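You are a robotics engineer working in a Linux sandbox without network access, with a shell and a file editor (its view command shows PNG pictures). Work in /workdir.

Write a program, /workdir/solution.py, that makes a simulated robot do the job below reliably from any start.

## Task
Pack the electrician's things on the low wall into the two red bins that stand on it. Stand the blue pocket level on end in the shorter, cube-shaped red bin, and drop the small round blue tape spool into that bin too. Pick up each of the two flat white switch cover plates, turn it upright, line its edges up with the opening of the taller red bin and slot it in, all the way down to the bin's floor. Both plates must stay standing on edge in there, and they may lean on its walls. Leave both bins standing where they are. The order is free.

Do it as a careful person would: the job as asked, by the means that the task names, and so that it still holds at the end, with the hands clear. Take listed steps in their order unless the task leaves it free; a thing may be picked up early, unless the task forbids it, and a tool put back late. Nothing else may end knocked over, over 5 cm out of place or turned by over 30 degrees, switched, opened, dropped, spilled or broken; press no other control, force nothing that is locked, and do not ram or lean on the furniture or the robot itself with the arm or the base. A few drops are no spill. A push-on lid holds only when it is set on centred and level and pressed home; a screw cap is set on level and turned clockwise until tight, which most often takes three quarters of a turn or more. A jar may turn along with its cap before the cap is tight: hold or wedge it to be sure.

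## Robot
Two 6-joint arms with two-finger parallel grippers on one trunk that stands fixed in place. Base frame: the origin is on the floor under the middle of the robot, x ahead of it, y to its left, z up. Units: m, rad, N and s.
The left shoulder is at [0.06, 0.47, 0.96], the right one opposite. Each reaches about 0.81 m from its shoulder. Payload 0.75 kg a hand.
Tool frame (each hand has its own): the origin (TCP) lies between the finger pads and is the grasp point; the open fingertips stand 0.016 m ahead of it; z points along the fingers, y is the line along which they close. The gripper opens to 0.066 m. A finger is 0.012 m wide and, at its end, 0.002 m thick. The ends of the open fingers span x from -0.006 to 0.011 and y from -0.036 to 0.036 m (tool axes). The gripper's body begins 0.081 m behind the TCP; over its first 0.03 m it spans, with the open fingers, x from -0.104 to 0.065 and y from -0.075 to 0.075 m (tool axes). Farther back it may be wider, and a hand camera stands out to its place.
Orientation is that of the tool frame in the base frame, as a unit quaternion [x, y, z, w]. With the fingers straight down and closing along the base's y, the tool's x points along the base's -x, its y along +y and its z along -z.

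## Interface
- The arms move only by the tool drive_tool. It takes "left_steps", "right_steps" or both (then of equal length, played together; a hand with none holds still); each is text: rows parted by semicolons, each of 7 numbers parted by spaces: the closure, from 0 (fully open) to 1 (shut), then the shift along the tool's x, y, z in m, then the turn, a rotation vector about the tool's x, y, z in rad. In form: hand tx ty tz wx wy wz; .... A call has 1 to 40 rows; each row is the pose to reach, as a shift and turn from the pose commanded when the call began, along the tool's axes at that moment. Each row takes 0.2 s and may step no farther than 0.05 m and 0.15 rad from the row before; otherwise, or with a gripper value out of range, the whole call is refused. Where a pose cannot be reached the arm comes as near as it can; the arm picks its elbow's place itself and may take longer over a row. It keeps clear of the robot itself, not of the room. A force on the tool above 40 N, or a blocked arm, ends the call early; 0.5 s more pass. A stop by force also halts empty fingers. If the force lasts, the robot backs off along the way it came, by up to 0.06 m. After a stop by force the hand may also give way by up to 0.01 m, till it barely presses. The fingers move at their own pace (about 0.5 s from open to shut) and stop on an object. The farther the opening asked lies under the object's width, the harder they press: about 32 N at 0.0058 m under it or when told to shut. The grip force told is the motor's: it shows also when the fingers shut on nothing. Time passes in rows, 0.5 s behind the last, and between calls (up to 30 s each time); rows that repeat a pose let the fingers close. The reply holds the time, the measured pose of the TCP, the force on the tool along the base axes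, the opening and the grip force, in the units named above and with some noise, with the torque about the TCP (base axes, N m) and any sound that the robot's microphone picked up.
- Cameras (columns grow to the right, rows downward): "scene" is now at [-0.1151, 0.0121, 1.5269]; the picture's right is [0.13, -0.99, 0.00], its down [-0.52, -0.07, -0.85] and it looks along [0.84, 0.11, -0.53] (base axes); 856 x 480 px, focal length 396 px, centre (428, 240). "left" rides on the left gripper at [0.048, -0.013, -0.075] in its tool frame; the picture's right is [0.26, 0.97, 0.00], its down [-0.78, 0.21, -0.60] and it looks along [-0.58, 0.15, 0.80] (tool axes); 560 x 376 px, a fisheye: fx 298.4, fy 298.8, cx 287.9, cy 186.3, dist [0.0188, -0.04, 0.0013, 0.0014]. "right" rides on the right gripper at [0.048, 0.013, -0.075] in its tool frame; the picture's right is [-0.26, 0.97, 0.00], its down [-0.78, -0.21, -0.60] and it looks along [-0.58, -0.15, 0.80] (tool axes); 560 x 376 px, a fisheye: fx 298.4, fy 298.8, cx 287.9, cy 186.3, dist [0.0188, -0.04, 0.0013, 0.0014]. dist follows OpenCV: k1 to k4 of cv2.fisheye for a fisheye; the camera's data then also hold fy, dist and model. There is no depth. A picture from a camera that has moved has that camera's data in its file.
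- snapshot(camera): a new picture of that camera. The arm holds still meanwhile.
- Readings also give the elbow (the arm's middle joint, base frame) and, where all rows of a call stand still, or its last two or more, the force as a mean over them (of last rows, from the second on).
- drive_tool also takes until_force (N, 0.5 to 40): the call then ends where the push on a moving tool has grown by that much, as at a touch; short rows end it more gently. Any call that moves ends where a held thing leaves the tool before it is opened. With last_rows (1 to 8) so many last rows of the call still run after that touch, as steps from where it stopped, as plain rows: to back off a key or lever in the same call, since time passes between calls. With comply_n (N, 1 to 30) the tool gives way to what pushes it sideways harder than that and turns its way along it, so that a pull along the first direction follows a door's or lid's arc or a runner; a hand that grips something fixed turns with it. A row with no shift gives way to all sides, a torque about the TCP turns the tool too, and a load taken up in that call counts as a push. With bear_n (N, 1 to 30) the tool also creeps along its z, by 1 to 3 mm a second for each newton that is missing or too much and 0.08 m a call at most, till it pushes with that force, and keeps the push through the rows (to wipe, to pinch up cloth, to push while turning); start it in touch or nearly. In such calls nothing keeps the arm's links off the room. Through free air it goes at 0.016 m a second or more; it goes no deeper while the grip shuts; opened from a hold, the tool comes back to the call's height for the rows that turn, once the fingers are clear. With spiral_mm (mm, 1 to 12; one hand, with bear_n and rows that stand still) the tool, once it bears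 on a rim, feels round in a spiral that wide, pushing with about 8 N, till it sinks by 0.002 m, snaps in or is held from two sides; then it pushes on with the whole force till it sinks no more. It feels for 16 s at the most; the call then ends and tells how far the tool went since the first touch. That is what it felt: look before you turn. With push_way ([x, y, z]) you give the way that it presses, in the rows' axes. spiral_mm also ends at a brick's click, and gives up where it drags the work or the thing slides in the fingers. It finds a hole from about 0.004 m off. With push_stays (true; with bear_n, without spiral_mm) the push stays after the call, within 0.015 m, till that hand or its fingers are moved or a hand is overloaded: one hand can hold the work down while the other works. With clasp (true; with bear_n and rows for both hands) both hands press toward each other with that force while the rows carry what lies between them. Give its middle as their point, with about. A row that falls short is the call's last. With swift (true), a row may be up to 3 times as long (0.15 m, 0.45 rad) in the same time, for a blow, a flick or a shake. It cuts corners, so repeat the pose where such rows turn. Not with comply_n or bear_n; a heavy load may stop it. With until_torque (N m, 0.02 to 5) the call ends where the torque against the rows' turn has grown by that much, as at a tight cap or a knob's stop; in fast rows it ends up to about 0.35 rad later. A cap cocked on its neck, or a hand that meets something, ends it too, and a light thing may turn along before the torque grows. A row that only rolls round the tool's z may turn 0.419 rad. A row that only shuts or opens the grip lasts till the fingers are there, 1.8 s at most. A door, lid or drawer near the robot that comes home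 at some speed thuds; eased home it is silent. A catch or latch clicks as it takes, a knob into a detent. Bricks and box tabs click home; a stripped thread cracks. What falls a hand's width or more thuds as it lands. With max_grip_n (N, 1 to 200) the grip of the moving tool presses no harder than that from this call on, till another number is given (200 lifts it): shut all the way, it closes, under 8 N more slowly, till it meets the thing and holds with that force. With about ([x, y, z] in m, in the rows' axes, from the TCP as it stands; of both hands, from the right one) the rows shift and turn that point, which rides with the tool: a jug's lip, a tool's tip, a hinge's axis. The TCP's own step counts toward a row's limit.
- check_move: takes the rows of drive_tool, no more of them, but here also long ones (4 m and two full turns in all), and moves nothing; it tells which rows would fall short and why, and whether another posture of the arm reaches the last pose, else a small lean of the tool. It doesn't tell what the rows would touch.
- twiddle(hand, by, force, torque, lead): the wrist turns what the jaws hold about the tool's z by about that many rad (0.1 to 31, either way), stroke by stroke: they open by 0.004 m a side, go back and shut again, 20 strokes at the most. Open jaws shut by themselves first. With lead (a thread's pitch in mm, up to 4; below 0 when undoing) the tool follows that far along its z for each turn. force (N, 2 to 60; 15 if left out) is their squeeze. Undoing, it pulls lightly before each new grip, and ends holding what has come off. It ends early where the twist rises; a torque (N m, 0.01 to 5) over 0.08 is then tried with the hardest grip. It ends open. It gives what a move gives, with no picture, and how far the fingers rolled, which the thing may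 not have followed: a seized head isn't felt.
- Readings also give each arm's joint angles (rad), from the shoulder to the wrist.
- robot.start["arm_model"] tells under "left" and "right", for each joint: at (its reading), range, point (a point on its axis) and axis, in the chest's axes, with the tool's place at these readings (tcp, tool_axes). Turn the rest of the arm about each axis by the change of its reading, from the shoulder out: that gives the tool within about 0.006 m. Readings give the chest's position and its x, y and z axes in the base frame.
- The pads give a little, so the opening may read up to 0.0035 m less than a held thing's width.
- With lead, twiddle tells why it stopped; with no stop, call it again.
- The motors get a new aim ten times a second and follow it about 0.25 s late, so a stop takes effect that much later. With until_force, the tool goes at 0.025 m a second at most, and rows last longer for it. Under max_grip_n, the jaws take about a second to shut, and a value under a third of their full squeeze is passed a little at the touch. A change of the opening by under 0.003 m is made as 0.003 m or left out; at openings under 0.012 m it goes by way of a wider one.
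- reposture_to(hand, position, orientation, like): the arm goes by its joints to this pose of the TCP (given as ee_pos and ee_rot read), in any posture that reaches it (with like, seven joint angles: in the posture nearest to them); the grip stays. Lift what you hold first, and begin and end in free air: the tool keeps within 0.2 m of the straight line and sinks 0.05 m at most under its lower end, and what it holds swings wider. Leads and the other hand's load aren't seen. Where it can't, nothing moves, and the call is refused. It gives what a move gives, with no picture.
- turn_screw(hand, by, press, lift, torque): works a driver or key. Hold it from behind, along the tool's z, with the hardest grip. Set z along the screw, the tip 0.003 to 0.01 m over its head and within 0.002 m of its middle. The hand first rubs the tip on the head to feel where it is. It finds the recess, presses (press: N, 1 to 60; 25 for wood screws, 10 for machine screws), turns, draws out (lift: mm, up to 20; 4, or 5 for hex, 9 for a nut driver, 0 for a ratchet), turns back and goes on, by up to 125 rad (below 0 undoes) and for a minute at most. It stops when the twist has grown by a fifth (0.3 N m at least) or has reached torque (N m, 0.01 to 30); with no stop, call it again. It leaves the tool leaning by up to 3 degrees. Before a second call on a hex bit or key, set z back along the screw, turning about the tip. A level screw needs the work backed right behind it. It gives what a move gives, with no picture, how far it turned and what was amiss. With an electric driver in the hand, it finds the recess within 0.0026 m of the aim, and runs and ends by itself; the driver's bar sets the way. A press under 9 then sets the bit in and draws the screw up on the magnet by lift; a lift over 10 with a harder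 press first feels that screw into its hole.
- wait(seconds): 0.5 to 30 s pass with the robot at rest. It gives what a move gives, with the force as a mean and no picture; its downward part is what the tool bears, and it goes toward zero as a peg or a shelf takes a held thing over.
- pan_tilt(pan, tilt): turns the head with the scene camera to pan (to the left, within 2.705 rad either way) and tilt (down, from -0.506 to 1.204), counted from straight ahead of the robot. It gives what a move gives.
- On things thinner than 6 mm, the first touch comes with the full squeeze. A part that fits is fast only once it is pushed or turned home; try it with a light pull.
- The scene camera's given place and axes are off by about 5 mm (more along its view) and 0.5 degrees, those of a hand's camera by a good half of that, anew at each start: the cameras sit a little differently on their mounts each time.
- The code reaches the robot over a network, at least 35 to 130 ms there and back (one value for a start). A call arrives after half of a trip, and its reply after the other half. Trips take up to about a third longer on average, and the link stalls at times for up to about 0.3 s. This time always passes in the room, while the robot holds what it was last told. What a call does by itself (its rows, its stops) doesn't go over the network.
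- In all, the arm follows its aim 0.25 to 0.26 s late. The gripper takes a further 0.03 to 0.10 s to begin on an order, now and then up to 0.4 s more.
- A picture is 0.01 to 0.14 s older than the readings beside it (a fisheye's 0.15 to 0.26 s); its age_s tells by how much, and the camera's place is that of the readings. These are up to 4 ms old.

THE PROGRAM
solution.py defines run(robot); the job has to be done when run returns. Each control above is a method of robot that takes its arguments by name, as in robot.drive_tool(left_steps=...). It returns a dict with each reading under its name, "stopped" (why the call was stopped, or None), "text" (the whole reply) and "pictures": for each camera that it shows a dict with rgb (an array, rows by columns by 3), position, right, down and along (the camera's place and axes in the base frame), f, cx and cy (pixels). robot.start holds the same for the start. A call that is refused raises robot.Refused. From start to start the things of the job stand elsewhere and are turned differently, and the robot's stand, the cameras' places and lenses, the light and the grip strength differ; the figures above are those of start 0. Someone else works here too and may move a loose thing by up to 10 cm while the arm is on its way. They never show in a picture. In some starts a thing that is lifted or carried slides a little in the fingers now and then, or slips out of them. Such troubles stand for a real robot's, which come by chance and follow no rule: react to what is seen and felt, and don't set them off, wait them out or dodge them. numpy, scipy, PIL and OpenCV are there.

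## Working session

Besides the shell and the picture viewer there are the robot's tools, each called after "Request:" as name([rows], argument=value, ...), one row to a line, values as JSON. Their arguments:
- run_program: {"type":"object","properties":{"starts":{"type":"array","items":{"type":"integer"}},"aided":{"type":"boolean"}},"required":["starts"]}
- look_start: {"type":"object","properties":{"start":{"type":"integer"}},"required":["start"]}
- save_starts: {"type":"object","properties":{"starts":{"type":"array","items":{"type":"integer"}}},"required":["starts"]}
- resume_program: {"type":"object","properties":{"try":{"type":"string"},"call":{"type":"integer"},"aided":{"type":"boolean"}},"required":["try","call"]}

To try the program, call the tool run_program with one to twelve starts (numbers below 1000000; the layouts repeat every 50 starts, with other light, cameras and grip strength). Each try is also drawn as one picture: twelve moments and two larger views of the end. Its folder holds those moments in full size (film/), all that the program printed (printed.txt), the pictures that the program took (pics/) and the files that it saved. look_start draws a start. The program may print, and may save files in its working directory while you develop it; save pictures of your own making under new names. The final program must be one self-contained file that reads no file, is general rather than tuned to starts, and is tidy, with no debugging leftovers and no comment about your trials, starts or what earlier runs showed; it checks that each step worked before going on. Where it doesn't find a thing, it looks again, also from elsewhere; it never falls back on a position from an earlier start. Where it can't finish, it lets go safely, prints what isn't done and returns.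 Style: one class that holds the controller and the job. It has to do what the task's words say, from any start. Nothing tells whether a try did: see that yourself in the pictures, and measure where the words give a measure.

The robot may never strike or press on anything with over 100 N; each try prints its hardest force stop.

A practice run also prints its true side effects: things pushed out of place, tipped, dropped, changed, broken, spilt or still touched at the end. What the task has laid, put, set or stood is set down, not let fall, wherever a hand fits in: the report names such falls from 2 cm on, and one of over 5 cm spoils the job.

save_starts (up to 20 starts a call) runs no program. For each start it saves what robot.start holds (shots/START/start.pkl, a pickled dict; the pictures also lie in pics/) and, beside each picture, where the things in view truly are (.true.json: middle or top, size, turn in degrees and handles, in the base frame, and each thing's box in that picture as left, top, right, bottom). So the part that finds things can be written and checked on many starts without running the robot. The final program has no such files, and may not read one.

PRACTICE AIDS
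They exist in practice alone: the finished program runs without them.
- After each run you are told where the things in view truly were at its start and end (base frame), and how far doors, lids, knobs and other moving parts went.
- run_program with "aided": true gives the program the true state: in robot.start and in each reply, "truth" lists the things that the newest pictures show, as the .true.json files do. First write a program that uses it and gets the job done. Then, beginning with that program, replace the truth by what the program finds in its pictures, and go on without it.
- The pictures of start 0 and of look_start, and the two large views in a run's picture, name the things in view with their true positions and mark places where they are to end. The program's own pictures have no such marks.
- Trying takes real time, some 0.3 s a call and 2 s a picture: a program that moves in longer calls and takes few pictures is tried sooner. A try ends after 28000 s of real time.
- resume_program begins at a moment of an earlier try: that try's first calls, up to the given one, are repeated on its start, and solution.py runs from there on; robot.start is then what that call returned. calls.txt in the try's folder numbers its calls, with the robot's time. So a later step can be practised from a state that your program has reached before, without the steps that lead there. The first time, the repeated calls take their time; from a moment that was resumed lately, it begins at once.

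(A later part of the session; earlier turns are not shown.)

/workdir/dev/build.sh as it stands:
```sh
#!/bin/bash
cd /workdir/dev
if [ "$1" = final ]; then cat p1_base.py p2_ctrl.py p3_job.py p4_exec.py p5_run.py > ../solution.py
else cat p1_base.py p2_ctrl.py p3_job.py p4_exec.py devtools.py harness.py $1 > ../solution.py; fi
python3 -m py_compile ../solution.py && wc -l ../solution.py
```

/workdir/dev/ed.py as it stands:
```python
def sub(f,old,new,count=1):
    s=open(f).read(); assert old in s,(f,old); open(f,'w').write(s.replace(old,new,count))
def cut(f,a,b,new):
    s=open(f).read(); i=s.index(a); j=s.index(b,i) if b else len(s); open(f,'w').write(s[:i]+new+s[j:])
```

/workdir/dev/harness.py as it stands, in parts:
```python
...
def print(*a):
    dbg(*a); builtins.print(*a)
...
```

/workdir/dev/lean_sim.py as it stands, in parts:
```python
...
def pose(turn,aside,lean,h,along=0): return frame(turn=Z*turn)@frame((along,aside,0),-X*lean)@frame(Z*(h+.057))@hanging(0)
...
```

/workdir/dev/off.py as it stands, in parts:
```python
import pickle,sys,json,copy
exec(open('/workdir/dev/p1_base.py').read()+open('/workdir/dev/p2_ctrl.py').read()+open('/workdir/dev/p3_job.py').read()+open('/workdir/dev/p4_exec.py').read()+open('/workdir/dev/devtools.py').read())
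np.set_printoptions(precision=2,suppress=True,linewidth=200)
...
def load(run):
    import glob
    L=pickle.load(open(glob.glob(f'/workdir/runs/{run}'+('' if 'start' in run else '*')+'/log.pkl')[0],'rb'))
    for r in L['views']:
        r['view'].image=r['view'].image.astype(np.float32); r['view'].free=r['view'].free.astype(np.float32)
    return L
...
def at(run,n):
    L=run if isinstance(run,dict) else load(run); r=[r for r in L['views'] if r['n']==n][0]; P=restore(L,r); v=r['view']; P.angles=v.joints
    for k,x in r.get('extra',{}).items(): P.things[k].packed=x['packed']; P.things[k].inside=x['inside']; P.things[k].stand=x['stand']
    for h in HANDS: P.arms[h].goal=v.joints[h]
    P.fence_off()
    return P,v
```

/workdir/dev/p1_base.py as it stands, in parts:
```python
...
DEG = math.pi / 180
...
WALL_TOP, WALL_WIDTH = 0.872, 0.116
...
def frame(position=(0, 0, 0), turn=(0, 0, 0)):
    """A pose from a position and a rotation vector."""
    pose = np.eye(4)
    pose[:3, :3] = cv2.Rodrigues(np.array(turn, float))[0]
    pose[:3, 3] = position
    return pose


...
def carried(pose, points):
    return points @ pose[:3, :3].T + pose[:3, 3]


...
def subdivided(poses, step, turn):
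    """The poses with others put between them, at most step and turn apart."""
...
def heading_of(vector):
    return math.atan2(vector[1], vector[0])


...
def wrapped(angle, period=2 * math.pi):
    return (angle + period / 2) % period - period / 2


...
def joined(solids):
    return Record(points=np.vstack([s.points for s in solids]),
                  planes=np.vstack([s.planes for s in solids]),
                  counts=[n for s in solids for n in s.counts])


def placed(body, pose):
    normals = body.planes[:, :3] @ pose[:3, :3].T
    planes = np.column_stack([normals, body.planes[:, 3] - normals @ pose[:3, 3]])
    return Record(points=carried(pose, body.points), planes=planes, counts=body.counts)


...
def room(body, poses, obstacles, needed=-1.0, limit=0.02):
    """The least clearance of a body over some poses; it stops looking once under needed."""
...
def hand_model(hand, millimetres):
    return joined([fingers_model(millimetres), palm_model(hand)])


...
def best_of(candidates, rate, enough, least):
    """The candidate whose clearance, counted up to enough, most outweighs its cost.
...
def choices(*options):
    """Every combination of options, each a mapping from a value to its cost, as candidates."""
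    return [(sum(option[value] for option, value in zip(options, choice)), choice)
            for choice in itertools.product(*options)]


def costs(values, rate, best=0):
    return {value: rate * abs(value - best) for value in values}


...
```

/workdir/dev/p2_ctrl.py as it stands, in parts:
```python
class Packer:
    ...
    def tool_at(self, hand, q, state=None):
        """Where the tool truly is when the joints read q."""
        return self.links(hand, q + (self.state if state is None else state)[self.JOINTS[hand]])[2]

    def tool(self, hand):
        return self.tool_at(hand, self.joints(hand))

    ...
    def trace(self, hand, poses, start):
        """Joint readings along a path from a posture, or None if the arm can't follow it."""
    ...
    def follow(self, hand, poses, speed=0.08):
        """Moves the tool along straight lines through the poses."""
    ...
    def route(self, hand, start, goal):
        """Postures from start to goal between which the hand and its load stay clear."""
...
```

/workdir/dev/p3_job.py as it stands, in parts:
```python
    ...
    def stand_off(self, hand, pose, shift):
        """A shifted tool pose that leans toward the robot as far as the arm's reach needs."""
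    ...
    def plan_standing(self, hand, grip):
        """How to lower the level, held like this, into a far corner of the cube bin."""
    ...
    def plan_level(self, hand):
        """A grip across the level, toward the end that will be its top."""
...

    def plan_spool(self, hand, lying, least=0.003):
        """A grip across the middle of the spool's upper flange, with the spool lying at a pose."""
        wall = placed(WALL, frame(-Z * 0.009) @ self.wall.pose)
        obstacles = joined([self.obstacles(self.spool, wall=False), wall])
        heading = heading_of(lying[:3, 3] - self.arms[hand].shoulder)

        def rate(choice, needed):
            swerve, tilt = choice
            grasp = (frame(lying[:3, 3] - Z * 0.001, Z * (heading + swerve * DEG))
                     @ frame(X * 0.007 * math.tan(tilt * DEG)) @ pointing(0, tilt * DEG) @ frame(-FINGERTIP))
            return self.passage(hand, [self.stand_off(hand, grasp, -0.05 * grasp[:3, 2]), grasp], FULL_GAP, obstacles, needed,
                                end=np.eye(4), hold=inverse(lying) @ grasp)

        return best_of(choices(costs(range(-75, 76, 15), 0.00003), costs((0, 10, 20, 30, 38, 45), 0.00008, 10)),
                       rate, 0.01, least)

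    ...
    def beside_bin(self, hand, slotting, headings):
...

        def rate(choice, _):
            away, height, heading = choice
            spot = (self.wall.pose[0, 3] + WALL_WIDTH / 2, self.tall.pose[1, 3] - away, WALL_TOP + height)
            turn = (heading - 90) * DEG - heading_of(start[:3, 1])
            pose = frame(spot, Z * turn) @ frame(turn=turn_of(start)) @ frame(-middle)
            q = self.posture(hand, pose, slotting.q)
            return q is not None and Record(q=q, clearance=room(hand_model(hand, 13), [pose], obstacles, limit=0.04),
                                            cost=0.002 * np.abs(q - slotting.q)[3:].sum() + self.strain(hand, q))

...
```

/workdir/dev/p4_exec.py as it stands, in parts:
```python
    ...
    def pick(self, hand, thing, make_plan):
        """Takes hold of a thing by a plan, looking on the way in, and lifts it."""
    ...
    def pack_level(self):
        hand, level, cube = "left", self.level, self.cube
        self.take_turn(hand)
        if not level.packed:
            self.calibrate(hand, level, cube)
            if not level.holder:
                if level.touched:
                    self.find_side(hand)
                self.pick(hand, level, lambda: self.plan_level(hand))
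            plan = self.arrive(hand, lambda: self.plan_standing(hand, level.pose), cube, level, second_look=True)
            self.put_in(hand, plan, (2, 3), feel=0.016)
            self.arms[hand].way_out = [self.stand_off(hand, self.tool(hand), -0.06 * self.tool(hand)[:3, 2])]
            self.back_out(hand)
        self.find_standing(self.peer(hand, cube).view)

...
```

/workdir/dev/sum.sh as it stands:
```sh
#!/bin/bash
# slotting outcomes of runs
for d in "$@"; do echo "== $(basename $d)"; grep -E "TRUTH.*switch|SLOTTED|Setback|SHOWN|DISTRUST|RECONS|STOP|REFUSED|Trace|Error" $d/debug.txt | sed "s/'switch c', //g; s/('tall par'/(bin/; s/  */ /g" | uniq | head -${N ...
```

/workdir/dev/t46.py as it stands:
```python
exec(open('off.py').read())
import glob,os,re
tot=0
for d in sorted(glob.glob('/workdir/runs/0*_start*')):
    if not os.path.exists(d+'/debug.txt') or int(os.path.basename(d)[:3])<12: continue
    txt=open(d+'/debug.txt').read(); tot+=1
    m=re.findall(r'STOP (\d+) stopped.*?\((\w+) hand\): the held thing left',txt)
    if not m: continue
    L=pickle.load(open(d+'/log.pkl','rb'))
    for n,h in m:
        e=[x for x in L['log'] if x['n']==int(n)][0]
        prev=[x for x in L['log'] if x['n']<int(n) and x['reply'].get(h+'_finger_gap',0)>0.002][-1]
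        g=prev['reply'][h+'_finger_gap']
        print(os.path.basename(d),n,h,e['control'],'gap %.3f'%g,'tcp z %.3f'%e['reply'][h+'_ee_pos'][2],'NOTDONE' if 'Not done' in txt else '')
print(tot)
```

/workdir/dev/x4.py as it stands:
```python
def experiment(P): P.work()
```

```bash
cd /workdir/dev; python - <<'E'
from ed import *
sub('p3_job.py','''    def plan_spool(self, hand, lying, least=0.003):
''','''    def plan_hoist(self, hand):
        """How to raise the level till it has room to turn: flat and along the wall, where it would stay if it fell."""
        arm, grip, obstacles = self.arms[hand], self.level.pose, self.obstacles()
        body = joined([hand_model(hand, 32), placed(self.level.model.body, grip)])
        start = self.tool_at(hand, arm.goal)
        middle = carried(start, grip[:3, 3])
        askew = wrapped(math.pi / 2 - heading_of(start[:3, :3] @ grip[:3, 0]), math.pi)
        aside = self.wall.pose[0, 3] + WALL_WIDTH / 2 - middle[0]
        rise = WALL_TOP + self.cube.model.size[2] + 0.04 - middle[2]

        def rate(shares, _):
            lined_up = [frame(middle + X * aside * share, Z * askew * share) @ frame(-middle) @ start for share in shares]
            poses = [self.stand_off(hand, pose, Z * rise * part) for pose, part in zip(lined_up, (0.25, 1))]
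            path = subdivided([start, *poses], 0.016, 0.1)[1:]
            return self.trace(hand, path, arm.goal) and Record(poses=poses, clearance=room(body, path, obstacles))

        return best_of(choices(costs((1, 0.5, 0), 0.002, 1), costs((1, 0.5, 0), 0.004, 1)), rate, 0.012, 0.003)

    def plan_spool(self, hand, lying, least=0.003):
''')
sub('p4_exec.py','''                self.pick(hand, level, lambda: self.plan_level(hand))
''','''                self.pick(hand, level, lambda: self.plan_level(hand))
                if hoist := self.plan_hoist(hand):
                    self.follow(hand, hoist.poses, 0.1)
''')
E
cat > t47.py <<'E'
exec(open('off.py').read())
import glob,os,time
for d in sorted(glob.glob('/workdir/runs/02[5-7]_start*')):
    L=load(os.path.basename(d))
    rs=[r for r in L['views'] if r['things']['level'][1]=='left']
    P,v=at(L,rs[0]['n']); P.arms['left'].gap=0
    t=time.time(); p=P.plan_hoist('left')
    if not p: print(os.path.basename(d),None); continue
    lv=[x@P.level.pose for x in [P.tool('left')]+p.poses]
    q=P.trace('left',subdivided([P.tool('left')]+p.poses,.016,.1),P.arms['left'].goal)[-1]; P.arms['left'].goal=q
    s=P.plan_standing('left',P.level.pose); r=P.route('left',q,s.q)
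    print(os.path.basename(d)[4:],'cl %.3f'%p.clearance,[(int(x[0,3]*1e3),int(x[2,3]*1e3),int(wrapped(heading_of(x[:3,0])-math.pi/2,math.pi)/DEG),int(x[2,0]*57)) for x in lv],[int(carried(P.tool_at('left',x),P.level.pose[:3,3])[2]*1e3) for x in r],'%.1fs'%(time.time()-t))
E
python t47.py
```

```text
start17 cl 0.016 [(585, 915, -40, 0), (585, 937, -20, -2), (586, 1006, -20, -3)] [1045, 1060, 1071, 1078, 1084, 1086, 1087, 1084, 1070] 0.8s
start18 cl 0.020 [(545, 912, 14, -2), (570, 934, 0, -4), (572, 1001, -1, -8)] [1055, 1074, 1084, 1086, 1070] 0.6s
start20 cl 0.018 [(563, 912, -2, -1), (578, 934, 0, -4), (581, 1003, -1, -7)] [1048, 1066, 1077, 1084, 1086, 1085, 1070] 0.8s
start22 cl 0.014 [(555, 914, -34, 0), (556, 937, -34, 0), (568, 1004, -18, -5)] [1027, 1037, 1044, 1051, 1056, 1061, 1066, 1070] 0.6s
start25 cl 0.020 [(593, 918, 7, 1), (574, 940, 0, 1), (575, 1008, 0, 3)] [1009, 1013, 1019, 1028, 1040, 1054, 1070] 0.7s
start28 cl 0.012 [(565, 916, -50, 0), (565, 939, -50, 0), (565, 1006, -25, 0)] [1064, 1082, 1087, 1070] 0.6s
start29 cl 0.020 [(561, 912, -43, 0), (569, 933, 0, -6), (570, 1003, -1, -8)] [1045, 1062, 1073, 1081, 1085, 1086, 1084, 1070] 0.7s
start78 cl 0.011 [(563, 915, -50, 0), (563, 938, -50, 0), (565, 1006, -25, 0)] [1064, 1082, 1087, 1070] 0.6s
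start29 cl 0.020 [(558, 915, -43, 0), (568, 935, 0, -6), (570, 1003, -1, -8)] [1045, 1062, 1073, 1081, 1085, 1086, 1084, 1070] 0.7s
start50 cl 0.020 [(588, 914, -23, 0), (570, 935, 0, -3), (572, 1003, 0, -7)] [1062, 1080, 1086, 1070] 0.6s
start53 cl 0.013 [(569, 914, -26, 0), (573, 934, -1, -8), (573, 1003, -1, -8)] [1043, 1059, 1070, 1078, 1083, 1086, 1086, 1084, 1070] 0.9s
start54 cl 0.020 [(586, 912, 16, 0), (568, 936, 0, 0), (569, 1009, 0, 3)] [1065, 1082, 1087, 1070] 0.5s
start68 cl 0.020 [(564, 913, 13, 0), (568, 936, 0, 0), (568, 1006, 0, 0)] [1064, 1082, 1087, 1070] 0.6s
start70 cl 0.019 [(567, 913, -2, -1), (581, 935, 0, -4), (584, 1003, -1, -7)] [1062, 1081, 1087, 1070] 0.7s
start77 cl 0.020 [(590, 913, 5, 0), (568, 936, 0, 0), (568, 1006, 0, 0)] [1064, 1082, 1087, 1070] 0.4s
start78 cl 0.020 [(563, 915, -50, 0), (563, 938, -50, 0), (563, 1006, -50, 0)] [1064, 1082, 1087, 1070] 0.5s
start101 cl 0.020 [(560, 914, -30, 0), (577, 933, -1, -9), (570, 1005, -16, -5)] [1046, 1063, 1074, 1081, 1085, 1087, 1085, 1070] 0.8s
start102 cl 0.020 [(591, 915, -16, -1), (572, 937, 0, -3), (575, 1004, 0, -7)] [1062, 1081, 1087, 1070] 0.6s
start105 cl 0.020 [(579, 915, 3, 0), (576, 938, 0, 0), (578, 1009, 0, 2)] [1059, 1077, 1086, 1087, 1070] 0.6s
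start106 cl 0.016 [(553, 913, -3, -1), (572, 935, 0, -4), (575, 1003, -1, -7)] [1045, 1062, 1073, 1081, 1085, 1086, 1084, 1070] 0.7s
start107 cl 0.020 [(561, 914, -34, 0), (580, 926, -1, -12), (573, 1001, -18, -7)] [1055, 1074, 1084, 1086, 1070] 0.7s
start109 cl 0.020 [(591, 914, 12, 0), (572, 937, 0, 0), (573, 1007, 0, 1)] [1059, 1076, 1085, 1087, 1070] 0.6s
start110 cl 0.016 [(556, 912, 11, -4), (576, 935, 0, -6), (578, 1004, -1, -9)] [1057, 1075, 1085, 1086, 1070] 0.6s
start111 cl 0.020 [(583, 915, -29, 0), (582, 934, -1, -9), (584, 1005, -15, -5)] [1047, 1063, 1074, 1081, 1085, 1087, 1085, 1070] 0.7s
start112 cl 0.017 [(565, 912, 30, 0), (564, 936, 0, 0), (564, 1006, 0, 0)] [1050, 1067, 1078, 1084, 1087, 1085, 1070] 0.8s
start127 cl 0.020 [(541, 914, 7, -2), (577, 936, 0, -4), (579, 1004, -1, -7)] [1046, 1063, 1074, 1081, 1085, 1087, 1085, 1070] 0.7s
```

```bash
cd /workdir/dev; cat > t48.py <<'E'
exec(open('off.py').read())
for run in sys.argv[1:]:
    L=load(run)
    rs=[r for r in L['views'] if r['things']['level'][1]=='left']
    self,v=at(L,rs[0]['n']); hand='left'
    arm, grip, obstacles = self.arms[hand], self.level.pose, self.obstacles()
    body = joined([hand_model(hand, 32), placed(self.level.model.body, grip)])
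    start = self.tool_at(hand, arm.goal)
    middle = carried(start, grip[:3, 3])
    askew = wrapped(math.pi / 2 - heading_of(start[:3, :3] @ grip[:3, 0]), math.pi)
    aside = self.wall.pose[0, 3] + WALL_WIDTH / 2 - middle[0]
    rise = WALL_TOP + self.cube.model.size[2] + 0.04 - middle[2]
    print(run,middle,self.cube.pose[:3,3],arm.goal)
    for shares in itertools.product((1,.5,0),repeat=2):
        lined_up = [frame(middle + X * aside * share, Z * askew * share) @ frame(-middle) @ start for share in shares]
        poses = [self.stand_off(hand, pose, Z * rise * part) for pose, part in zip(lined_up, (0.25, 1))]
        path = subdivided([start, *poses], 0.016, 0.1)[1:]
        print(shares,bool(self.trace(hand, path, arm.goal)),'%.3f'%room(body, path, obstacles),end='; ')
    print()
E
python t48.py 025_start17 025_start22 025_start28 026_start78 027_start101 027_start107
```

```text
025_start17 [0.59 0.19 0.92] [0.58 0.34 0.92] [ 0.73  0.82  0.82 -0.6   1.44  1.67]
(1, 1) False 0.015; (1, 0.5) False 0.014; (1, 0) False 0.012; (0.5, 1) False 0.013; (0.5, 0.5) True 0.016; (0.5, 0) True 0.016; (0, 1) False 0.013; (0, 0.5) True 0.018; (0, 0) True 0.020; 
025_start22 [0.56 0.21 0.91] [0.58 0.37 0.92] [ 0.72  0.84  0.77 -0.43  1.62  1.71]
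(1, 1) False 0.007; (1, 0.5) False 0.005; (1, 0) False 0.006; (0.5, 1) False 0.006; (0.5, 0.5) True 0.009; (0.5, 0) True 0.010; (0, 1) False 0.006; (0, 0.5) True 0.014; (0, 0) True 0.020; 
025_start28 [0.57 0.39 0.92] [0.58 0.53 0.92] [ 0.41  0.39  1.57 -0.62  1.    1.31]
(1, 1) True 0.006; (1, 0.5) True 0.005; (1, 0) True 0.004; (0.5, 1) True 0.006; (0.5, 0.5) True 0.008; (0.5, 0) True 0.010; (0, 1) True 0.005; (0, 0.5) True 0.012; (0, 0) True 0.020; 
026_start78 [0.56 0.39 0.92] [0.58 0.53 0.92] [ 0.41  0.37  1.6  -0.62  0.99  1.32]
(1, 1) True 0.004; (1, 0.5) True 0.004; (1, 0) True 0.002; (0.5, 1) True 0.004; (0.5, 0.5) True 0.006; (0.5, 0) True 0.008; (0, 1) True 0.003; (0, 0.5) True 0.010; (0, 0) True 0.020; 
027_start101 [0.56 0.21 0.91] [0.56 0.41 0.92] [ 0.7   0.82  0.82 -0.46  1.54  1.77]
(1, 1) False 0.020; (1, 0.5) True 0.020; (1, 0) True 0.020; (0.5, 1) False 0.020; (0.5, 0.5) True 0.020; (0.5, 0) True 0.020; (0, 1) False 0.020; (0, 0.5) True 0.020; (0, 0) True 0.020; 
027_start107 [0.56 0.14 0.91] [0.57 0.44 0.92] [ 0.8   0.8   0.81 -0.32  1.33  1.82]
(1, 1) False 0.020; (1, 0.5) True 0.020; (1, 0) True 0.020; (0.5, 1) False 0.020; (0.5, 0.5) True 0.020; (0.5, 0) True 0.020; (0, 1) False 0.020; (0, 0.5) True 0.020; (0, 0) True 0.020; 
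```

```bash
cd /workdir/dev; python - <<'E'
from ed import *
sub('p3_job.py','''        def rate(shares, _):
            lined_up = [frame(middle + X * aside * share, Z * askew * share) @ frame(-middle) @ start for share in shares]
''','''        def rate(choice, _):
            along, *shares = choice
            lined_up = [frame(middle + X * aside * share + Y * along, Z * askew * share) @ frame(-middle) @ start
                        for share in shares]
''')
sub('p3_job.py','''        return best_of(choices(costs((1, 0.5, 0), 0.002, 1), costs((1, 0.5, 0), 0.004, 1)), rate, 0.012, 0.003)
''','''        return best_of(choices(costs((0, -0.02, 0.02), 0.03), costs((1, 0.5, 0), 0.002, 1), costs((1, 0.7, 0.4, 0), 0.006, 1)),
                       rate, 0.012, 0.003)
''')
E
python t47.py | cut -c1-110; ./build.sh x4.py
```

```text
start17 cl 0.016 [(585, 915, -40, 0), (585, 937, -20, -2), (587, 1006, -24, -1)] [1048, 1064, 1074, 1082, 1086
start18 cl 0.020 [(545, 912, 14, -2), (570, 934, 0, -4), (572, 1001, -1, -8)] [1055, 1074, 1084, 1086, 1070] 0
start20 cl 0.018 [(563, 912, -2, -1), (578, 934, 0, -4), (581, 1003, -1, -7)] [1048, 1066, 1077, 1084, 1086, 1
start22 cl 0.020 [(555, 914, -34, 0), (568, 934, -18, -5), (566, 1004, -21, -4)] [1046, 1062, 1073, 1081, 1085
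start25 cl 0.020 [(593, 918, 7, 1), (574, 940, 0, 1), (575, 1008, 0, 3)] [1009, 1013, 1019, 1028, 1040, 1054, 
start28 cl 0.018 [(565, 916, -50, 0), (565, 939, 0, 0), (567, 1006, 0, -2)] [1063, 1081, 1087, 1070] 0.6s
start29 cl 0.020 [(561, 912, -43, 0), (569, 933, 0, -6), (570, 1003, -1, -8)] [1045, 1062, 1073, 1081, 1085, 1
start78 cl 0.017 [(563, 915, -50, 0), (567, 938, 0, 0), (570, 1005, 0, -3)] [1063, 1081, 1087, 1070] 0.5s
start29 cl 0.020 [(558, 915, -43, 0), (568, 935, 0, -6), (570, 1003, -1, -8)] [1045, 1062, 1073, 1081, 1085, 1
start50 cl 0.020 [(588, 914, -23, 0), (570, 935, 0, -3), (572, 1003, 0, -7)] [1062, 1080, 1086, 1070] 0.5s
start53 cl 0.013 [(569, 914, -26, 0), (573, 934, -1, -8), (573, 1003, -1, -8)] [1043, 1059, 1070, 1078, 1083, 
start54 cl 0.020 [(586, 912, 16, 0), (568, 936, 0, 0), (569, 1009, 0, 3)] [1065, 1082, 1087, 1070] 0.5s
start68 cl 0.020 [(564, 913, 13, 0), (568, 936, 0, 0), (568, 1006, 0, 0)] [1064, 1082, 1087, 1070] 0.5s
start70 cl 0.019 [(567, 913, -2, -1), (581, 935, 0, -4), (584, 1003, -1, -7)] [1062, 1081, 1087, 1070] 0.6s
start77 cl 0.020 [(590, 913, 5, 0), (568, 936, 0, 0), (568, 1006, 0, 0)] [1064, 1082, 1087, 1070] 0.4s
start78 cl 0.016 [(563, 915, -50, 0), (567, 938, 0, 0), (569, 1006, 0, -2)] [1063, 1081, 1087, 1070] 0.6s
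start101 cl 0.020 [(560, 914, -30, 0), (577, 933, -1, -9), (573, 1004, -10, -7)] [1046, 1062, 1073, 1081, 1085
start102 cl 0.020 [(591, 915, -16, -1), (572, 937, 0, -3), (575, 1004, 0, -7)] [1062, 1081, 1087, 1070] 0.6s
start105 cl 0.020 [(579, 915, 3, 0), (576, 938, 0, 0), (578, 1009, 0, 2)] [1059, 1077, 1086, 1087, 1070] 0.6s
start106 cl 0.016 [(553, 913, -3, -1), (572, 935, 0, -4), (575, 1003, -1, -7)] [1045, 1062, 1073, 1081, 1085, 
start107 cl 0.020 [(561, 914, -34, 0), (580, 926, -1, -12), (575, 999, -11, -9)] [1054, 1073, 1083, 1086, 1070
start109 cl 0.020 [(591, 914, 12, 0), (572, 937, 0, 0), (573, 1007, 0, 1)] [1059, 1076, 1085, 1087, 1070] 0.6s
start110 cl 0.016 [(556, 912, 11, -4), (576, 935, 0, -6), (578, 1004, -1, -9)] [1057, 1075, 1085, 1086, 1070] 
start111 cl 0.020 [(583, 915, -29, 0), (582, 934, -1, -9), (582, 1003, -1, -9)] [1045, 1062, 1073, 1080, 1085,
start112 cl 0.017 [(565, 912, 30, 0), (564, 936, 0, 0), (564, 1006, 0, 0)] [1050, 1067, 1078, 1084, 1087, 1085
start127 cl 0.020 [(541, 914, 7, -2), (577, 936, 0, -4), (579, 1004, -1, -7)] [1046, 1063, 1074, 1081, 1085, 1
2070 ../solution.py
```

Request:
run_program(starts=[109,22,23,27,113,114,115,116,119,121], aided=true)

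```text
start 109: the program ran to its end; ended at 393 s after 361 calls; force stops 0; side effects: thread tape on the floor; thread tape was dropped, not set down; picture: runs/028_start109/film.png
truly, at the start (base frame, m): pocket level middle [0.589, 0.232, 0.883], turned -78.0 degrees; thread tape spool middle [0.545, -0.028, 0.878], turned 140.0 degrees; switch cover plate middle [0.559, -0.284, 0.875], turned -126.0 degrees; switch cover plate middle [0.568, -0.424, 0.875], turned -19.0 degrees; tall parts bin middle [0.572, -0.144, 0.939], turned -19.0 degrees; shed door key middle [0.531, 0.619, 0.873], turned to -0.0 degrees (shut -22.0, open 22.0); side door key middle [0.57, 0.639, 0.873], turned to 0.0 degrees (shut -22.0, open 22.0); key bunch middle [0.57, 0.557, 0.879], turned -90.0 degrees
truly, at the end (base frame, m): pocket level middle [0.606, 0.454, 0.961], turned -143.0 degrees; parts bin top [0.582, 0.431, 0.876], turned 82.0 degrees; thread tape spool middle [0.264, 0.039, 0.006], turned -21.0 degrees; switch cover plate middle [0.561, -0.161, 0.931], turned -109.0 degrees; switch cover plate middle [0.575, -0.153, 0.929], turned 71.0 degrees; bottle cap middle [0.575, -0.69, 1.162], turned -90.0 degrees; steel water bottle middle [0.575, -0.69, 0.997], turned -90.0 degrees; shed door key middle [0.531, 0.619, 0.873], turned to -0.0 degrees (shut -22.0, open 22.0); sealed wire nut pack middle [0.564, -0.576, 0.906], turned -100.0 degrees; key bunch middle [0.57, 0.557, 0.879], turned -90.0 degrees; parts bin middle [0.582, 0.431, 0.919], turned 82.0 degrees; side door key middle [0.57, 0.639, 0.873], turned to 0.0 degrees (shut -22.0, open 22.0)
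truly, parts that move: shed door key turns from -22 (shut) to 22 (open) degrees: -0 at the start, -0 to -0 on the way, -0 at the end; side door key turns from -22 (shut) to 22 (open) degrees: 0 at the start, 0 to 0 on the way, 0 at the end; front door key turns from -22 (shut) to 22 (open) degrees: 0 at the start, 0 to 0 on the way, 0 at the end
Setback: the left arm was stopped: stopped in row 3 (left hand): the held thing left the tool; the commanded pose is now the measured one
Setback: the spool isn't found
Setback: the spool isn't found
Setback: the spool isn't found
Setback: the spool isn't found
Setback: the spool isn't found
Setback: the spool isn't found
Setback: the spool isn't found
Setback: the spool isn't found
Setback: the spool isn't found
Not done: the spool isn't packed.
calls 361 pictures 82 real 451 s sim 392.9

start 22: the program ran to its end; ended at 408 s after 341 calls; force stops 0; side effects: none; picture: runs/028_start22/film.png
truly, at the start (base frame, m): pocket level middle [0.555, 0.202, 0.883], turned 58.0 degrees; thread tape spool middle [0.574, 0.037, 0.878], turned -86.0 degrees; switch cover plate middle [0.555, -0.291, 0.875], turned -100.0 degrees; switch cover plate middle [0.56, -0.447, 0.875], turned -90.0 degrees; tall parts bin middle [0.566, -0.138, 0.939], turned 109.0 degrees
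truly, at the end (base frame, m): pocket level middle [0.608, 0.366, 0.961], turned -145.0 degrees; parts bin top [0.573, 0.366, 0.876], turned 40.0 degrees; thread tape spool middle [0.556, 0.367, 0.882], turned -40.0 degrees; tall parts bin top [0.564, -0.136, 0.876], turned 107.0 degrees; bottle cap middle [0.575, -0.691, 1.162], turned -90.0 degrees; steel water bottle middle [0.575, -0.691, 0.997], turned -90.0 degrees; sealed wire nut pack middle [0.564, -0.576, 0.906], turned -100.0 degrees; shed door key middle [0.531, 0.619, 0.873], turned to -0.0 degrees (shut -22.0, open 22.0); key bunch middle [0.57, 0.557, 0.879], turned -90.0 degrees; side door key middle [0.57, 0.639, 0.873], turned to 0.0 degrees (shut -22.0, open 22.0); parts bin middle [0.573, 0.366, 0.919], turned 40.0 degrees
truly, parts that move: shed door key turns from -22 (shut) to 22 (open) degrees: -0 at the start, -0 to -0 on the way, -0 at the end; side door key turns from -22 (shut) to 22 (open) degrees: 0 at the start, 0 to 0 on the way, 0 at the end; front door key turns from -22 (shut) to 22 (open) degrees: 0 at the start, 0 to 0 on the way, 0 at the end
Setback: the second plate has turned in the fingers
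calls 341 pictures 78 real 463 s sim 407.7

start 23: the program ran to its end; ended at 401 s after 306 calls; force stops 0; side effects: none; picture: runs/028_start23/film.png
truly, at the start (base frame, m): pocket level middle [0.575, 0.262, 0.883], turned 106.0 degrees; thread tape spool middle [0.56, -0.038, 0.878], turned -164.0 degrees; switch cover plate middle [0.55, -0.33, 0.875], turned -90.0 degrees; switch cover plate middle [0.56, -0.447, 0.875], turned -90.0 degrees; tall parts bin middle [0.554, -0.196, 0.939], turned 78.0 degrees; shed door key middle [0.531, 0.619, 0.873], turned to -0.0 degrees (shut -22.0, open 22.0); side door key middle [0.57, 0.639, 0.873], turned to 0.0 degrees (shut -22.0, open 22.0); key bunch middle [0.57, 0.557, 0.879], turned -90.0 degrees
truly, at the end (base frame, m): pocket level middle [0.596, 0.397, 0.961], turned 137.0 degrees; parts bin top [0.572, 0.419, 0.876], turned -90.0 degrees; thread tape spool middle [0.56, 0.429, 0.882], turned -155.0 degrees; tall parts bin top [0.554, -0.195, 0.876], turned 77.0 degrees; bottle cap middle [0.575, -0.691, 1.162], turned -90.0 degrees; steel water bottle middle [0.575, -0.691, 0.997], turned -90.0 degrees; sealed wire nut pack middle [0.564, -0.576, 0.906], turned -100.0 degrees; shed door key middle [0.531, 0.619, 0.873], turned to -0.0 degrees (shut -22.0, open 22.0); key bunch middle [0.57, 0.557, 0.879], turned -90.0 degrees; parts bin middle [0.572, 0.419, 0.919], turned -90.0 degrees; side door key middle [0.57, 0.639, 0.873], turned to 0.0 degrees (shut -22.0, open 22.0)
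truly, parts that move: shed door key turns from -22 (shut) to 22 (open) degrees: -0 at the start, -0 to -0 on the way, -0 at the end; side door key turns from -22 (shut) to 22 (open) degrees: 0 at the start, 0 to 0 on the way, 0 at the end; front door key turns from -22 (shut) to 22 (open) degrees: 0 at the start, 0 to 0 on the way, 0 at the end
calls 306 pictures 69 real 471 s sim 401.0

start 27: the program ran to its end; ended at 376 s after 316 calls; force stops 0; side effects: none; picture: runs/028_start27/film.png
truly, at the start (base frame, m): pocket level middle [0.535, 0.306, 0.883], turned -83.0 degrees; thread tape spool middle [0.599, 0.137, 0.878], turned -150.0 degrees; switch cover plate middle [0.55, -0.23, 0.875], turned -90.0 degrees; switch cover plate middle [0.56, -0.347, 0.875], turned -90.0 degrees; bottle cap middle [0.575, -0.59, 1.162], turned -90.0 degrees; steel water bottle middle [0.575, -0.59, 0.997], turned -90.0 degrees; sealed wire nut pack middle [0.564, -0.476, 0.906], turned -100.0 degrees; tall parts bin middle [0.579, -0.007, 0.939], turned -128.0 degrees
truly, at the end (base frame, m): pocket level middle [0.584, 0.522, 0.961], turned 20.0 degrees; parts bin top [0.559, 0.514, 0.876], turned -95.0 degrees; thread tape spool middle [0.541, 0.501, 0.882], turned -78.0 degrees; bottle cap middle [0.575, -0.59, 1.162], turned -90.0 degrees; steel water bottle middle [0.575, -0.59, 0.997], turned -90.0 degrees; parts bin middle [0.559, 0.514, 0.919], turned -95.0 degrees; sealed wire nut pack middle [0.564, -0.476, 0.906], turned -100.0 degrees; shed door key middle [0.531, 0.719, 0.873], turned to -0.0 degrees (shut -22.0, open 22.0); key bunch middle [0.57, 0.657, 0.879], turned -90.0 degrees; brad box middle [0.575, -0.782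, 0.939], turned -62.0 degrees; pin nail box middle [0.585, -0.7, 0.881], turned 10.0 degrees
truly, parts that move: shed door key turns from -22 (shut) to 22 (open) degrees: -0 at the start, -0 to -0 on the way, -0 at the end; front door key turns from -22 (shut) to 22 (open) degrees: 0 at the start, 0 to 0 on the way, 0 at the end; side door key turns from -22 (shut) to 22 (open) degrees: 0 at the start, 0 to 0 on the way, 0 at the end
The first plate is in its bin, but has come to lean by over 30 degrees.
The second plate is in its bin, but has come to lean by over 30 degrees.
calls 316 pictures 73 real 435 s sim 375.6

start 113: the program ran to its end; ended at 375 s after 312 calls; force stops 0; side effects: none; picture: runs/028_start113/film.png
truly, at the start (base frame, m): pocket level middle [0.582, 0.254, 0.883], turned 78.0 degrees; thread tape spool middle [0.561, 0.002, 0.878], turned -40.0 degrees; switch cover plate middle [0.55, -0.33, 0.875], turned -90.0 degrees; switch cover plate middle [0.56, -0.447, 0.875], turned -90.0 degrees; tall parts bin middle [0.575, -0.171, 0.939], turned 158.0 degrees; shed door key middle [0.531, 0.619, 0.873], turned to -0.0 degrees (shut -22.0, open 22.0); side door key middle [0.57, 0.639, 0.873], turned to 0.0 degrees (shut -22.0, open 22.0); key bunch middle [0.57, 0.557, 0.879], turned -90.0 degrees
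truly, at the end (base frame, m): pocket level middle [0.597, 0.4, 0.961], turned -36.0 degrees; parts bin top [0.57, 0.42, 0.876], turned -90.0 degrees; thread tape spool middle [0.564, 0.434, 0.882], turned -150.0 degrees; switch cover plate middle [0.572, -0.193, 0.931], turned -111.0 degrees; tall parts bin top [0.575, -0.171, 0.876], turned 159.0 degrees; switch cover plate middle [0.571, -0.183, 0.931], turned 65.0 degrees; bottle cap middle [0.575, -0.69, 1.162], turned -90.0 degrees; steel water bottle middle [0.575, -0.69, 0.997], turned -90.0 degrees; sealed wire nut pack middle [0.565, -0.576, 0.906], turned -102.0 degrees; shed door key middle [0.531, 0.619, 0.873], turned to -0.0 degrees (shut -22.0, open 22.0); key bunch middle [0.57, 0.557, 0.879], turned -90.0 degrees; parts bin middle [0.57, 0.42, 0.919], turned -90.0 degrees; side door key middle [0.57, 0.639, 0.873], turned to 0.0 degrees (shut -22.0, open 22.0)
truly, parts that move: shed door key turns from -22 (shut) to 22 (open) degrees: -0 at the start, -0 to -0 on the way, -0 at the end; side door key turns from -22 (shut) to 22 (open) degrees: 0 at the start, 0 to 0 on the way, 0 at the end; front door key turns from -22 (shut) to 22 (open) degrees: 0 at the start, 0 to 0 on the way, 0 at the end
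Setback: the level isn't where it was
calls 312 pictures 71 real 416 s sim 374.5

start 114: the program ran to its end; ended at 405 s after 309 calls; force stops 0; side effects: none; picture: runs/028_start114/film.png
truly, at the start (base frame, m): pocket level middle [0.59, 0.243, 0.883], turned -108.0 degrees; thread tape spool middle [0.567, 0.096, 0.878], turned 119.0 degrees; switch cover plate middle [0.563, -0.204, 0.875], turned -134.0 degrees; switch cover plate middle [0.56, -0.447, 0.875], turned -90.0 degrees; tall parts bin middle [0.569, -0.055, 0.939], turned 121.0 degrees
truly, at the end (base frame, m): pocket level middle [0.604, 0.461, 0.961], turned -148.0 degrees; parts bin top [0.576, 0.444, 0.876], turned -94.0 degrees; thread tape spool middle [0.561, 0.44, 0.882], turned 176.0 degrees; bottle cap middle [0.575, -0.691, 1.162], turned -90.0 degrees; steel water bottle middle [0.575, -0.691, 0.997], turned -90.0 degrees; sealed wire nut pack middle [0.564, -0.576, 0.906], turned -100.0 degrees; shed door key middle [0.531, 0.619, 0.873], turned to -0.0 degrees (shut -22.0, open 22.0); parts bin middle [0.576, 0.444, 0.919], turned -94.0 degrees; key bunch middle [0.57, 0.557, 0.879], turned -90.0 degrees; side door key middle [0.57, 0.639, 0.873], turned to 0.0 degrees (shut -22.0, open 22.0)
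truly, parts that move: shed door key turns from -22 (shut) to 22 (open) degrees: -0 at the start, -0 to -0 on the way, -0 at the end; side door key turns from -22 (shut) to 22 (open) degrees: 0 at the start, 0 to 0 on the way, 0 at the end; front door key turns from -22 (shut) to 22 (open) degrees: 0 at the start, 0 to 0 on the way, 0 at the end
calls 309 pictures 69 real 436 s sim 404.9

start 115: the program ran to its end; ended at 501 s after 420 calls; force stops 0; side effects: none; picture: runs/028_start115/film.png
truly, at the start (base frame, m): pocket level middle [0.572, 0.197, 0.883], turned -88.0 degrees; thread tape spool middle [0.596, 0.027, 0.878], turned -145.0 degrees; switch cover plate middle [0.557, -0.323, 0.875], turned -2.0 degrees; switch cover plate middle [0.56, -0.447, 0.875], turned -90.0 degrees; tall parts bin middle [0.589, -0.13, 0.939], turned -90.0 degrees
truly, at the end (base frame, m): pocket level middle [0.57, 0.34, 0.961], turned 60.0 degrees; switch cover plate middle [0.593, -0.133, 0.93], turned 0.0 degrees; bottle cap middle [0.575, -0.691, 1.162], turned -90.0 degrees; steel water bottle middle [0.575, -0.691, 0.997], turned -90.0 degrees; shed door key middle [0.531, 0.619, 0.873], turned to -0.0 degrees (shut -22.0, open 22.0); sealed wire nut pack middle [0.564, -0.576, 0.906], turned -100.0 degrees; key bunch middle [0.57, 0.557, 0.879], turned -90.0 degrees; side door key middle [0.57, 0.639, 0.873], turned to 0.0 degrees (shut -22.0, open 22.0); parts bin middle [0.588, 0.367, 0.919], turned 2.0 degrees; front door key middle [0.609, 0.619, 0.873], turned to 0.0 degrees (shut -22.0, open 22.0)
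truly, parts that move: shed door key turns from -22 (shut) to 22 (open) degrees: -0 at the start, -0 to -0 on the way, -0 at the end; side door key turns from -22 (shut) to 22 (open) degrees: 0 at the start, 0 to 0 on the way, 0 at the end; front door key turns from -22 (shut) to 22 (open) degrees: 0 at the start, 0 to 0 on the way, 0 at the end
Setback: the first plate isn't seen in the tall bin
Setback: the first plate isn't found
Setback: the first plate isn't found
Setback: the first plate isn't found
Setback: the first plate isn't found
Setback: the first plate isn't found
Setback: the first plate isn't found
Setback: the first plate isn't found
Setback: the first plate isn't found
Setback: the first plate isn't found
Not done: the first plate isn't packed.
The second plate is in its bin, but has come to lean by over 30 degrees.
calls 420 pictures 94 real 513 s sim 500.6

start 116: the program ran to its end; ended at 519 s after 436 calls; force stops 0; side effects: thread tape on the floor; picture: runs/028_start116/film.png
truly, at the start (base frame, m): pocket level middle [0.562, 0.23, 0.883], turned -130.0 degrees; thread tape spool middle [0.594, -0.019, 0.878], turned -150.0 degrees; switch cover plate middle [0.557, -0.326, 0.875], turned -179.0 degrees; switch cover plate middle [0.56, -0.447, 0.875], turned -90.0 degrees; tall parts bin middle [0.569, -0.126, 0.939], turned 19.0 degrees
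truly, at the end (base frame, m): pocket level middle [0.595, 0.373, 0.961], turned -27.0 degrees; switch cover plate middle [0.562, -0.112, 0.933], turned -73.0 degrees; switch cover plate middle [0.569, -0.143, 0.931], turned 110.0 degrees; bottle cap middle [0.575, -0.691, 1.162], turned -90.0 degrees; steel water bottle middle [0.575, -0.691, 0.997], turned -90.0 degrees; sealed wire nut pack middle [0.564, -0.576, 0.906], turned -100.0 degrees; shed door key middle [0.531, 0.619, 0.873], turned to -0.0 degrees (shut -22.0, open 22.0); key bunch middle [0.57, 0.557, 0.879], turned -90.0 degrees; parts bin middle [0.567, 0.395, 0.919], turned -177.0 degrees; side door key middle [0.57, 0.639, 0.873], turned to 0.0 degrees (shut -22.0, open 22.0)
truly, parts that move: shed door key turns from -22 (shut) to 22 (open) degrees: -0 at the start, -0 to -0 on the way, -0 at the end; side door key turns from -22 (shut) to 22 (open) degrees: 0 at the start, 0 to 0 on the way, 0 at the end; front door key turns from -22 (shut) to 22 (open) degrees: 0 at the start, 0 to 0 on the way, 0 at the end
Setback: the left arm was stopped: stopped (left hand): the held thing left the tool; the commanded pose is now the measured one
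Setback: the spool isn't found
Setback: the spool isn't found
Setback: the spool isn't found
Setback: the spool isn't found
Setback: the spool isn't found
Setback: the spool isn't found
Setback: the spool isn't found
Setback: the spool isn't found
Setback: the spool isn't found
Not done: the spool isn't packed.
calls 436 pictures 97 real 552 s sim 519.3

start 119: the program ran to its end; ended at 443 s after 371 calls; force stops 0; side effects: none; picture: runs/028_start119/film.png
truly, at the start (base frame, m): pocket level middle [0.529, 0.223, 0.883], turned 87.0 degrees; thread tape spool middle [0.535, -0.034, 0.878], turned -168.0 degrees; switch cover plate middle [0.55, -0.33, 0.875], turned -90.0 degrees; switch cover plate middle [0.56, -0.447, 0.875], turned -90.0 degrees; tall parts bin middle [0.559, -0.169, 0.939], turned 156.0 degrees
truly, at the end (base frame, m): pocket level middle [0.579, 0.379, 0.961], turned 130.0 degrees; parts bin top [0.551, 0.399, 0.876], turned 5.0 degrees; thread tape spool middle [0.543, 0.404, 0.882], turned -157.0 degrees; tall parts bin top [0.559, -0.169, 0.876], turned 156.0 degrees; switch cover plate middle [0.552, -0.182, 0.931], turned -114.0 degrees; bottle cap middle [0.575, -0.691, 1.162], turned -90.0 degrees; steel water bottle middle [0.575, -0.691, 0.997], turned -90.0 degrees; sealed wire nut pack middle [0.564, -0.576, 0.906], turned -100.0 degrees; shed door key middle [0.531, 0.619, 0.873], turned to -0.0 degrees (shut -22.0, open 22.0); parts bin middle [0.551, 0.399, 0.919], turned 5.0 degrees; key bunch middle [0.57, 0.557, 0.879], turned -90.0 degrees; side door key middle [0.57, 0.639, 0.873], turned to 0.0 degrees (shut -22.0, open 22.0); front door key middle [0.609, 0.619, 0.873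], turned to 0.0 degrees (shut -22.0, open 22.0)
truly, parts that move: shed door key turns from -22 (shut) to 22 (open) degrees: -0 at the start, -0 to -0 on the way, -0 at the end; side door key turns from -22 (shut) to 22 (open) degrees: 0 at the start, 0 to 0 on the way, 0 at the end; front door key turns from -22 (shut) to 22 (open) degrees: 0 at the start, 0 to 0 on the way, 0 at the end
calls 371 pictures 79 real 487 s sim 442.7

start 121: the program ran to its end; ended at 430 s after 339 calls; force stops 0; side effects: none; picture: runs/028_start121/film.png
truly, at the start (base frame, m): pocket level middle [0.566, 0.233, 0.883], turned 93.0 degrees; thread tape spool middle [0.539, 0.053, 0.878], turned -75.0 degrees; switch cover plate middle [0.55, -0.33, 0.875], turned -90.0 degrees; switch cover plate middle [0.56, -0.447, 0.875], turned -90.0 degrees; tall parts bin middle [0.563, -0.175, 0.939], turned -137.0 degrees
truly, at the end (base frame, m): pocket level middle [0.597, 0.397, 0.961], turned 139.0 degrees; parts bin top [0.57, 0.42, 0.876], turned -90.0 degrees; thread tape spool middle [0.561, 0.427, 0.882], turned -69.0 degrees; switch cover plate middle [0.577, -0.19, 0.931], turned -47.0 degrees; tall parts bin top [0.563, -0.175, 0.876], turned -137.0 degrees; switch cover plate middle [0.572, -0.183, 0.931], turned -47.0 degrees; bottle cap middle [0.575, -0.69, 1.162], turned -90.0 degrees; steel water bottle middle [0.575, -0.69, 0.997], turned -90.0 degrees; sealed wire nut pack middle [0.564, -0.576, 0.906], turned -100.0 degrees; shed door key middle [0.531, 0.619, 0.873], turned to -0.0 degrees (shut -22.0, open 22.0); parts bin middle [0.57, 0.42, 0.919], turned -90.0 degrees; key bunch middle [0.57, 0.557, 0.879], turned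 -90.0 degrees; side door key middle [0.57, 0.639, 0.873], turned to 0.0 degrees (shut -22.0, open 22.0)
truly, parts that move: shed door key turns from -22 (shut) to 22 (open) degrees: -0 at the start, -0 to -0 on the way, -0 at the end; side door key turns from -22 (shut) to 22 (open) degrees: 0 at the start, 0 to 0 on the way, 0 at the end; front door key turns from -22 (shut) to 22 (open) degrees: 0 at the start, 0 to 0 on the way, 0 at the end
Setback: the level isn't where it was
calls 339 pictures 79 real 478 s sim 429.8
```

```bash
cd /workdir/dev; W=170 ./sum.sh ../runs/028_start{27,115,22} | grep -v "isn't found"; for s in 109 116; do echo == $s; grep -n -B9 -A4 "STOP" ../runs/028_start$s/debug.txt | cut -c1-210; done; python t46.py | tail -3
```

```text
== 028_start27
 RECONSIDER v13 level 0.61/0.13/49 True moved 5 mm 1°
 TRUTH v54 [((0.579, -0.004, 0.922), -37.0), (bin, (0.579, -0.007, 0.939), -127.0)]
 SLOTTED second plate planned [ 0. -2. -6.] est [ 0. 5. -17.] lean 35 true [ 2. 2. -17.]
 TRUTH v73 [((0.576, -0.001, 0.924), -37.0), ((0.581, -0.005, 0.924), 143.0), (bin, (0.578, -0.006, 0.939), -127.0)]
 SLOTTED first plate planned [ 0. -12. -6.] est [ -0. -1. -17.] lean 35 true [ 3. 5. -15.] [ 3. -2. -15.]
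== 028_start115
 TRUTH v38 [((0.591, -0.129, 0.922), -180.0), (bin, (0.589, -0.13, 0.939), -90.0)]
 SLOTTED second plate planned [0. 2. 6.] est [ 0. -2. -19.] lean 38 true [ 1. -2. -17.]
 RECONSIDER v39 first plate 0.68/0.08/125 True moved 5 mm 0°
 RECONSIDER v66 tall bin 0.58/0.29/135 True moved 3 mm 0°
 TRUTH v66 [((0.594, -0.129, 0.922), 180.0), ((0.593, -0.133, 0.93), 0.0), (bin, (0.592, -0.13, 0.939), -90.0)]
Setback: the first plate isn't seen in the tall bin
== 028_start22
 RECONSIDER v42 second plate 0.48/0.37/20 False moved 0 mm 0°
Setback: the second plate has turned in the fingers
 SHOWN v46 0.98/0.97/21
 RECONSIDER v51 tall bin 0.49/0.15/136 True moved 5 mm 1°
 TRUTH v51 [((0.549, -0.146, 0.93), -163.0), (bin, (0.564, -0.136, 0.939), 107.0)]
 SLOTTED second plate planned [0. 2. 8.] est [ -1. 18. -10.] lean 19 true [-5. 17. -9.]
 TRUTH v78 [((0.549, -0.146, 0.93), -163.0), ((0.554, -0.14, 0.93), 17.0), (bin, (0.564, -0.136, 0.939), 107.0)]
 SLOTTED first plate planned [ 0. -8. 8.] est [ 0. 11. -11.] lean 22 true [-5. 17. -9.] [-1. 11. -9.]
== 109
18-   c55 gap 0.052 -> 0.0512
19-   c57 gap 0.066 -> 0.0660
20- v14 c62 left sur 3 wall 1.00/49; cube 0.79/119 (1,6,0,0°); leve 0.83/79 (3,5,-0,-49°);
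21-   TRUTH v14 [('pocket l', (0.606, 0.454, 0.961), -143.0), ('parts bi', (0.582, 0.431, 0.919), 82.0)]
22-   LEVEL of 1 match 0.57 worst 0.65 shown 86 lean 3
23-  PLAN spool 0.0s ('cl 0.0108', array([ 0.82,  0.75,  1.  , -0.04,  0.74,  0.01]), '', '')
24- v15 c66 left sur 26 wall 0.95/24; tall 0.85/89 (2,4,0,1°); spoo 0.78/105 (4,4,0,0°);
25- v16 c69 left sur 5 wall 0.95/21; tall 0.91/75 (2,3,1,1°); spoo 0.79/126 (4,4,0,0°);
26- v17 c72 left sur 1 wall 0.99/23; tall 0.94/52 (2,3,1,1°); spoo 0.81/122 (3,4,0,0°);
27:   STOP 73 stopped in row 3 (left hand): the held thing left the tool; the commanded pose is now the measured one
28-Setback: the left arm was stopped: stopped in row 3 (left hand): the held thing left the tool; the commanded pose is now the measured one
29-   SOUND 76 ['heard: thud']
30-   c76 gap 0.066 -> 0.0657
31- v18 c81 scene sur 2 wall 0.96/42; tall 0.85/58; cube 0.94/44 (2,5,0,0°); leve 0.68/26 (4,7,-0,32°); firs 0.82/36 (2,3,-0,0°); seco 0.62/31 (1,2,-0,-0°);
== 116
24-  PLAN spool 0.0s ('cl 0.0101', array([ 0.75,  0.81,  0.95, -0.03,  0.61,  0.  ]), '', '')
25- v15 c70 left sur 5 wall 0.94/7; tall 0.92/78 (6,1,1,1°); spoo 0.76/105 (7,1,0,0°);
26- v16 c73 left sur 1 tall 0.97/68 (6,1,1,1°); spoo 0.70/125 (7,2,0,0°);
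27- v17 c76 left sur 1 tall 0.99/36 (6,1,1,1°); spoo 0.69/122 (7,1,0,0°);
28-   c77 gap 0.000 -> 0.0506
29-   c78 gap 0.000 -> 0.0502
30- v18 c81 left sur 1 tall 0.95/35 (6,1,1,0°); spoo 0.87/101 (7,1,-1,0°);
31-  PLAN cube bin 0.9s ('cl 0.0065', array([ 0.07,  0.32,  1.33,  0.18,  1.23, -0.65]), '', '')
32-   ROUTE [(602, -18, 913), (500, 405, 1101), (560, 405, 1001)]
33:   STOP 82 stopped (left hand): the held thing left the tool; the commanded pose is now the measured one
34-   SOUND 82 ['heard: thud']
35-Setback: the left arm was stopped: stopped (left hand): the held thing left the tool; the commanded pose is now the measured one
36-   SOUND 83 ['heard: thud']
37-   c84 gap 0.066 -> 0.0658
028_start109 73 left drive_tool gap 0.066 tcp z 0.891 NOTDONE
028_start116 82 left reposture_to gap 0.050 tcp z 1.025 NOTDONE
68
```

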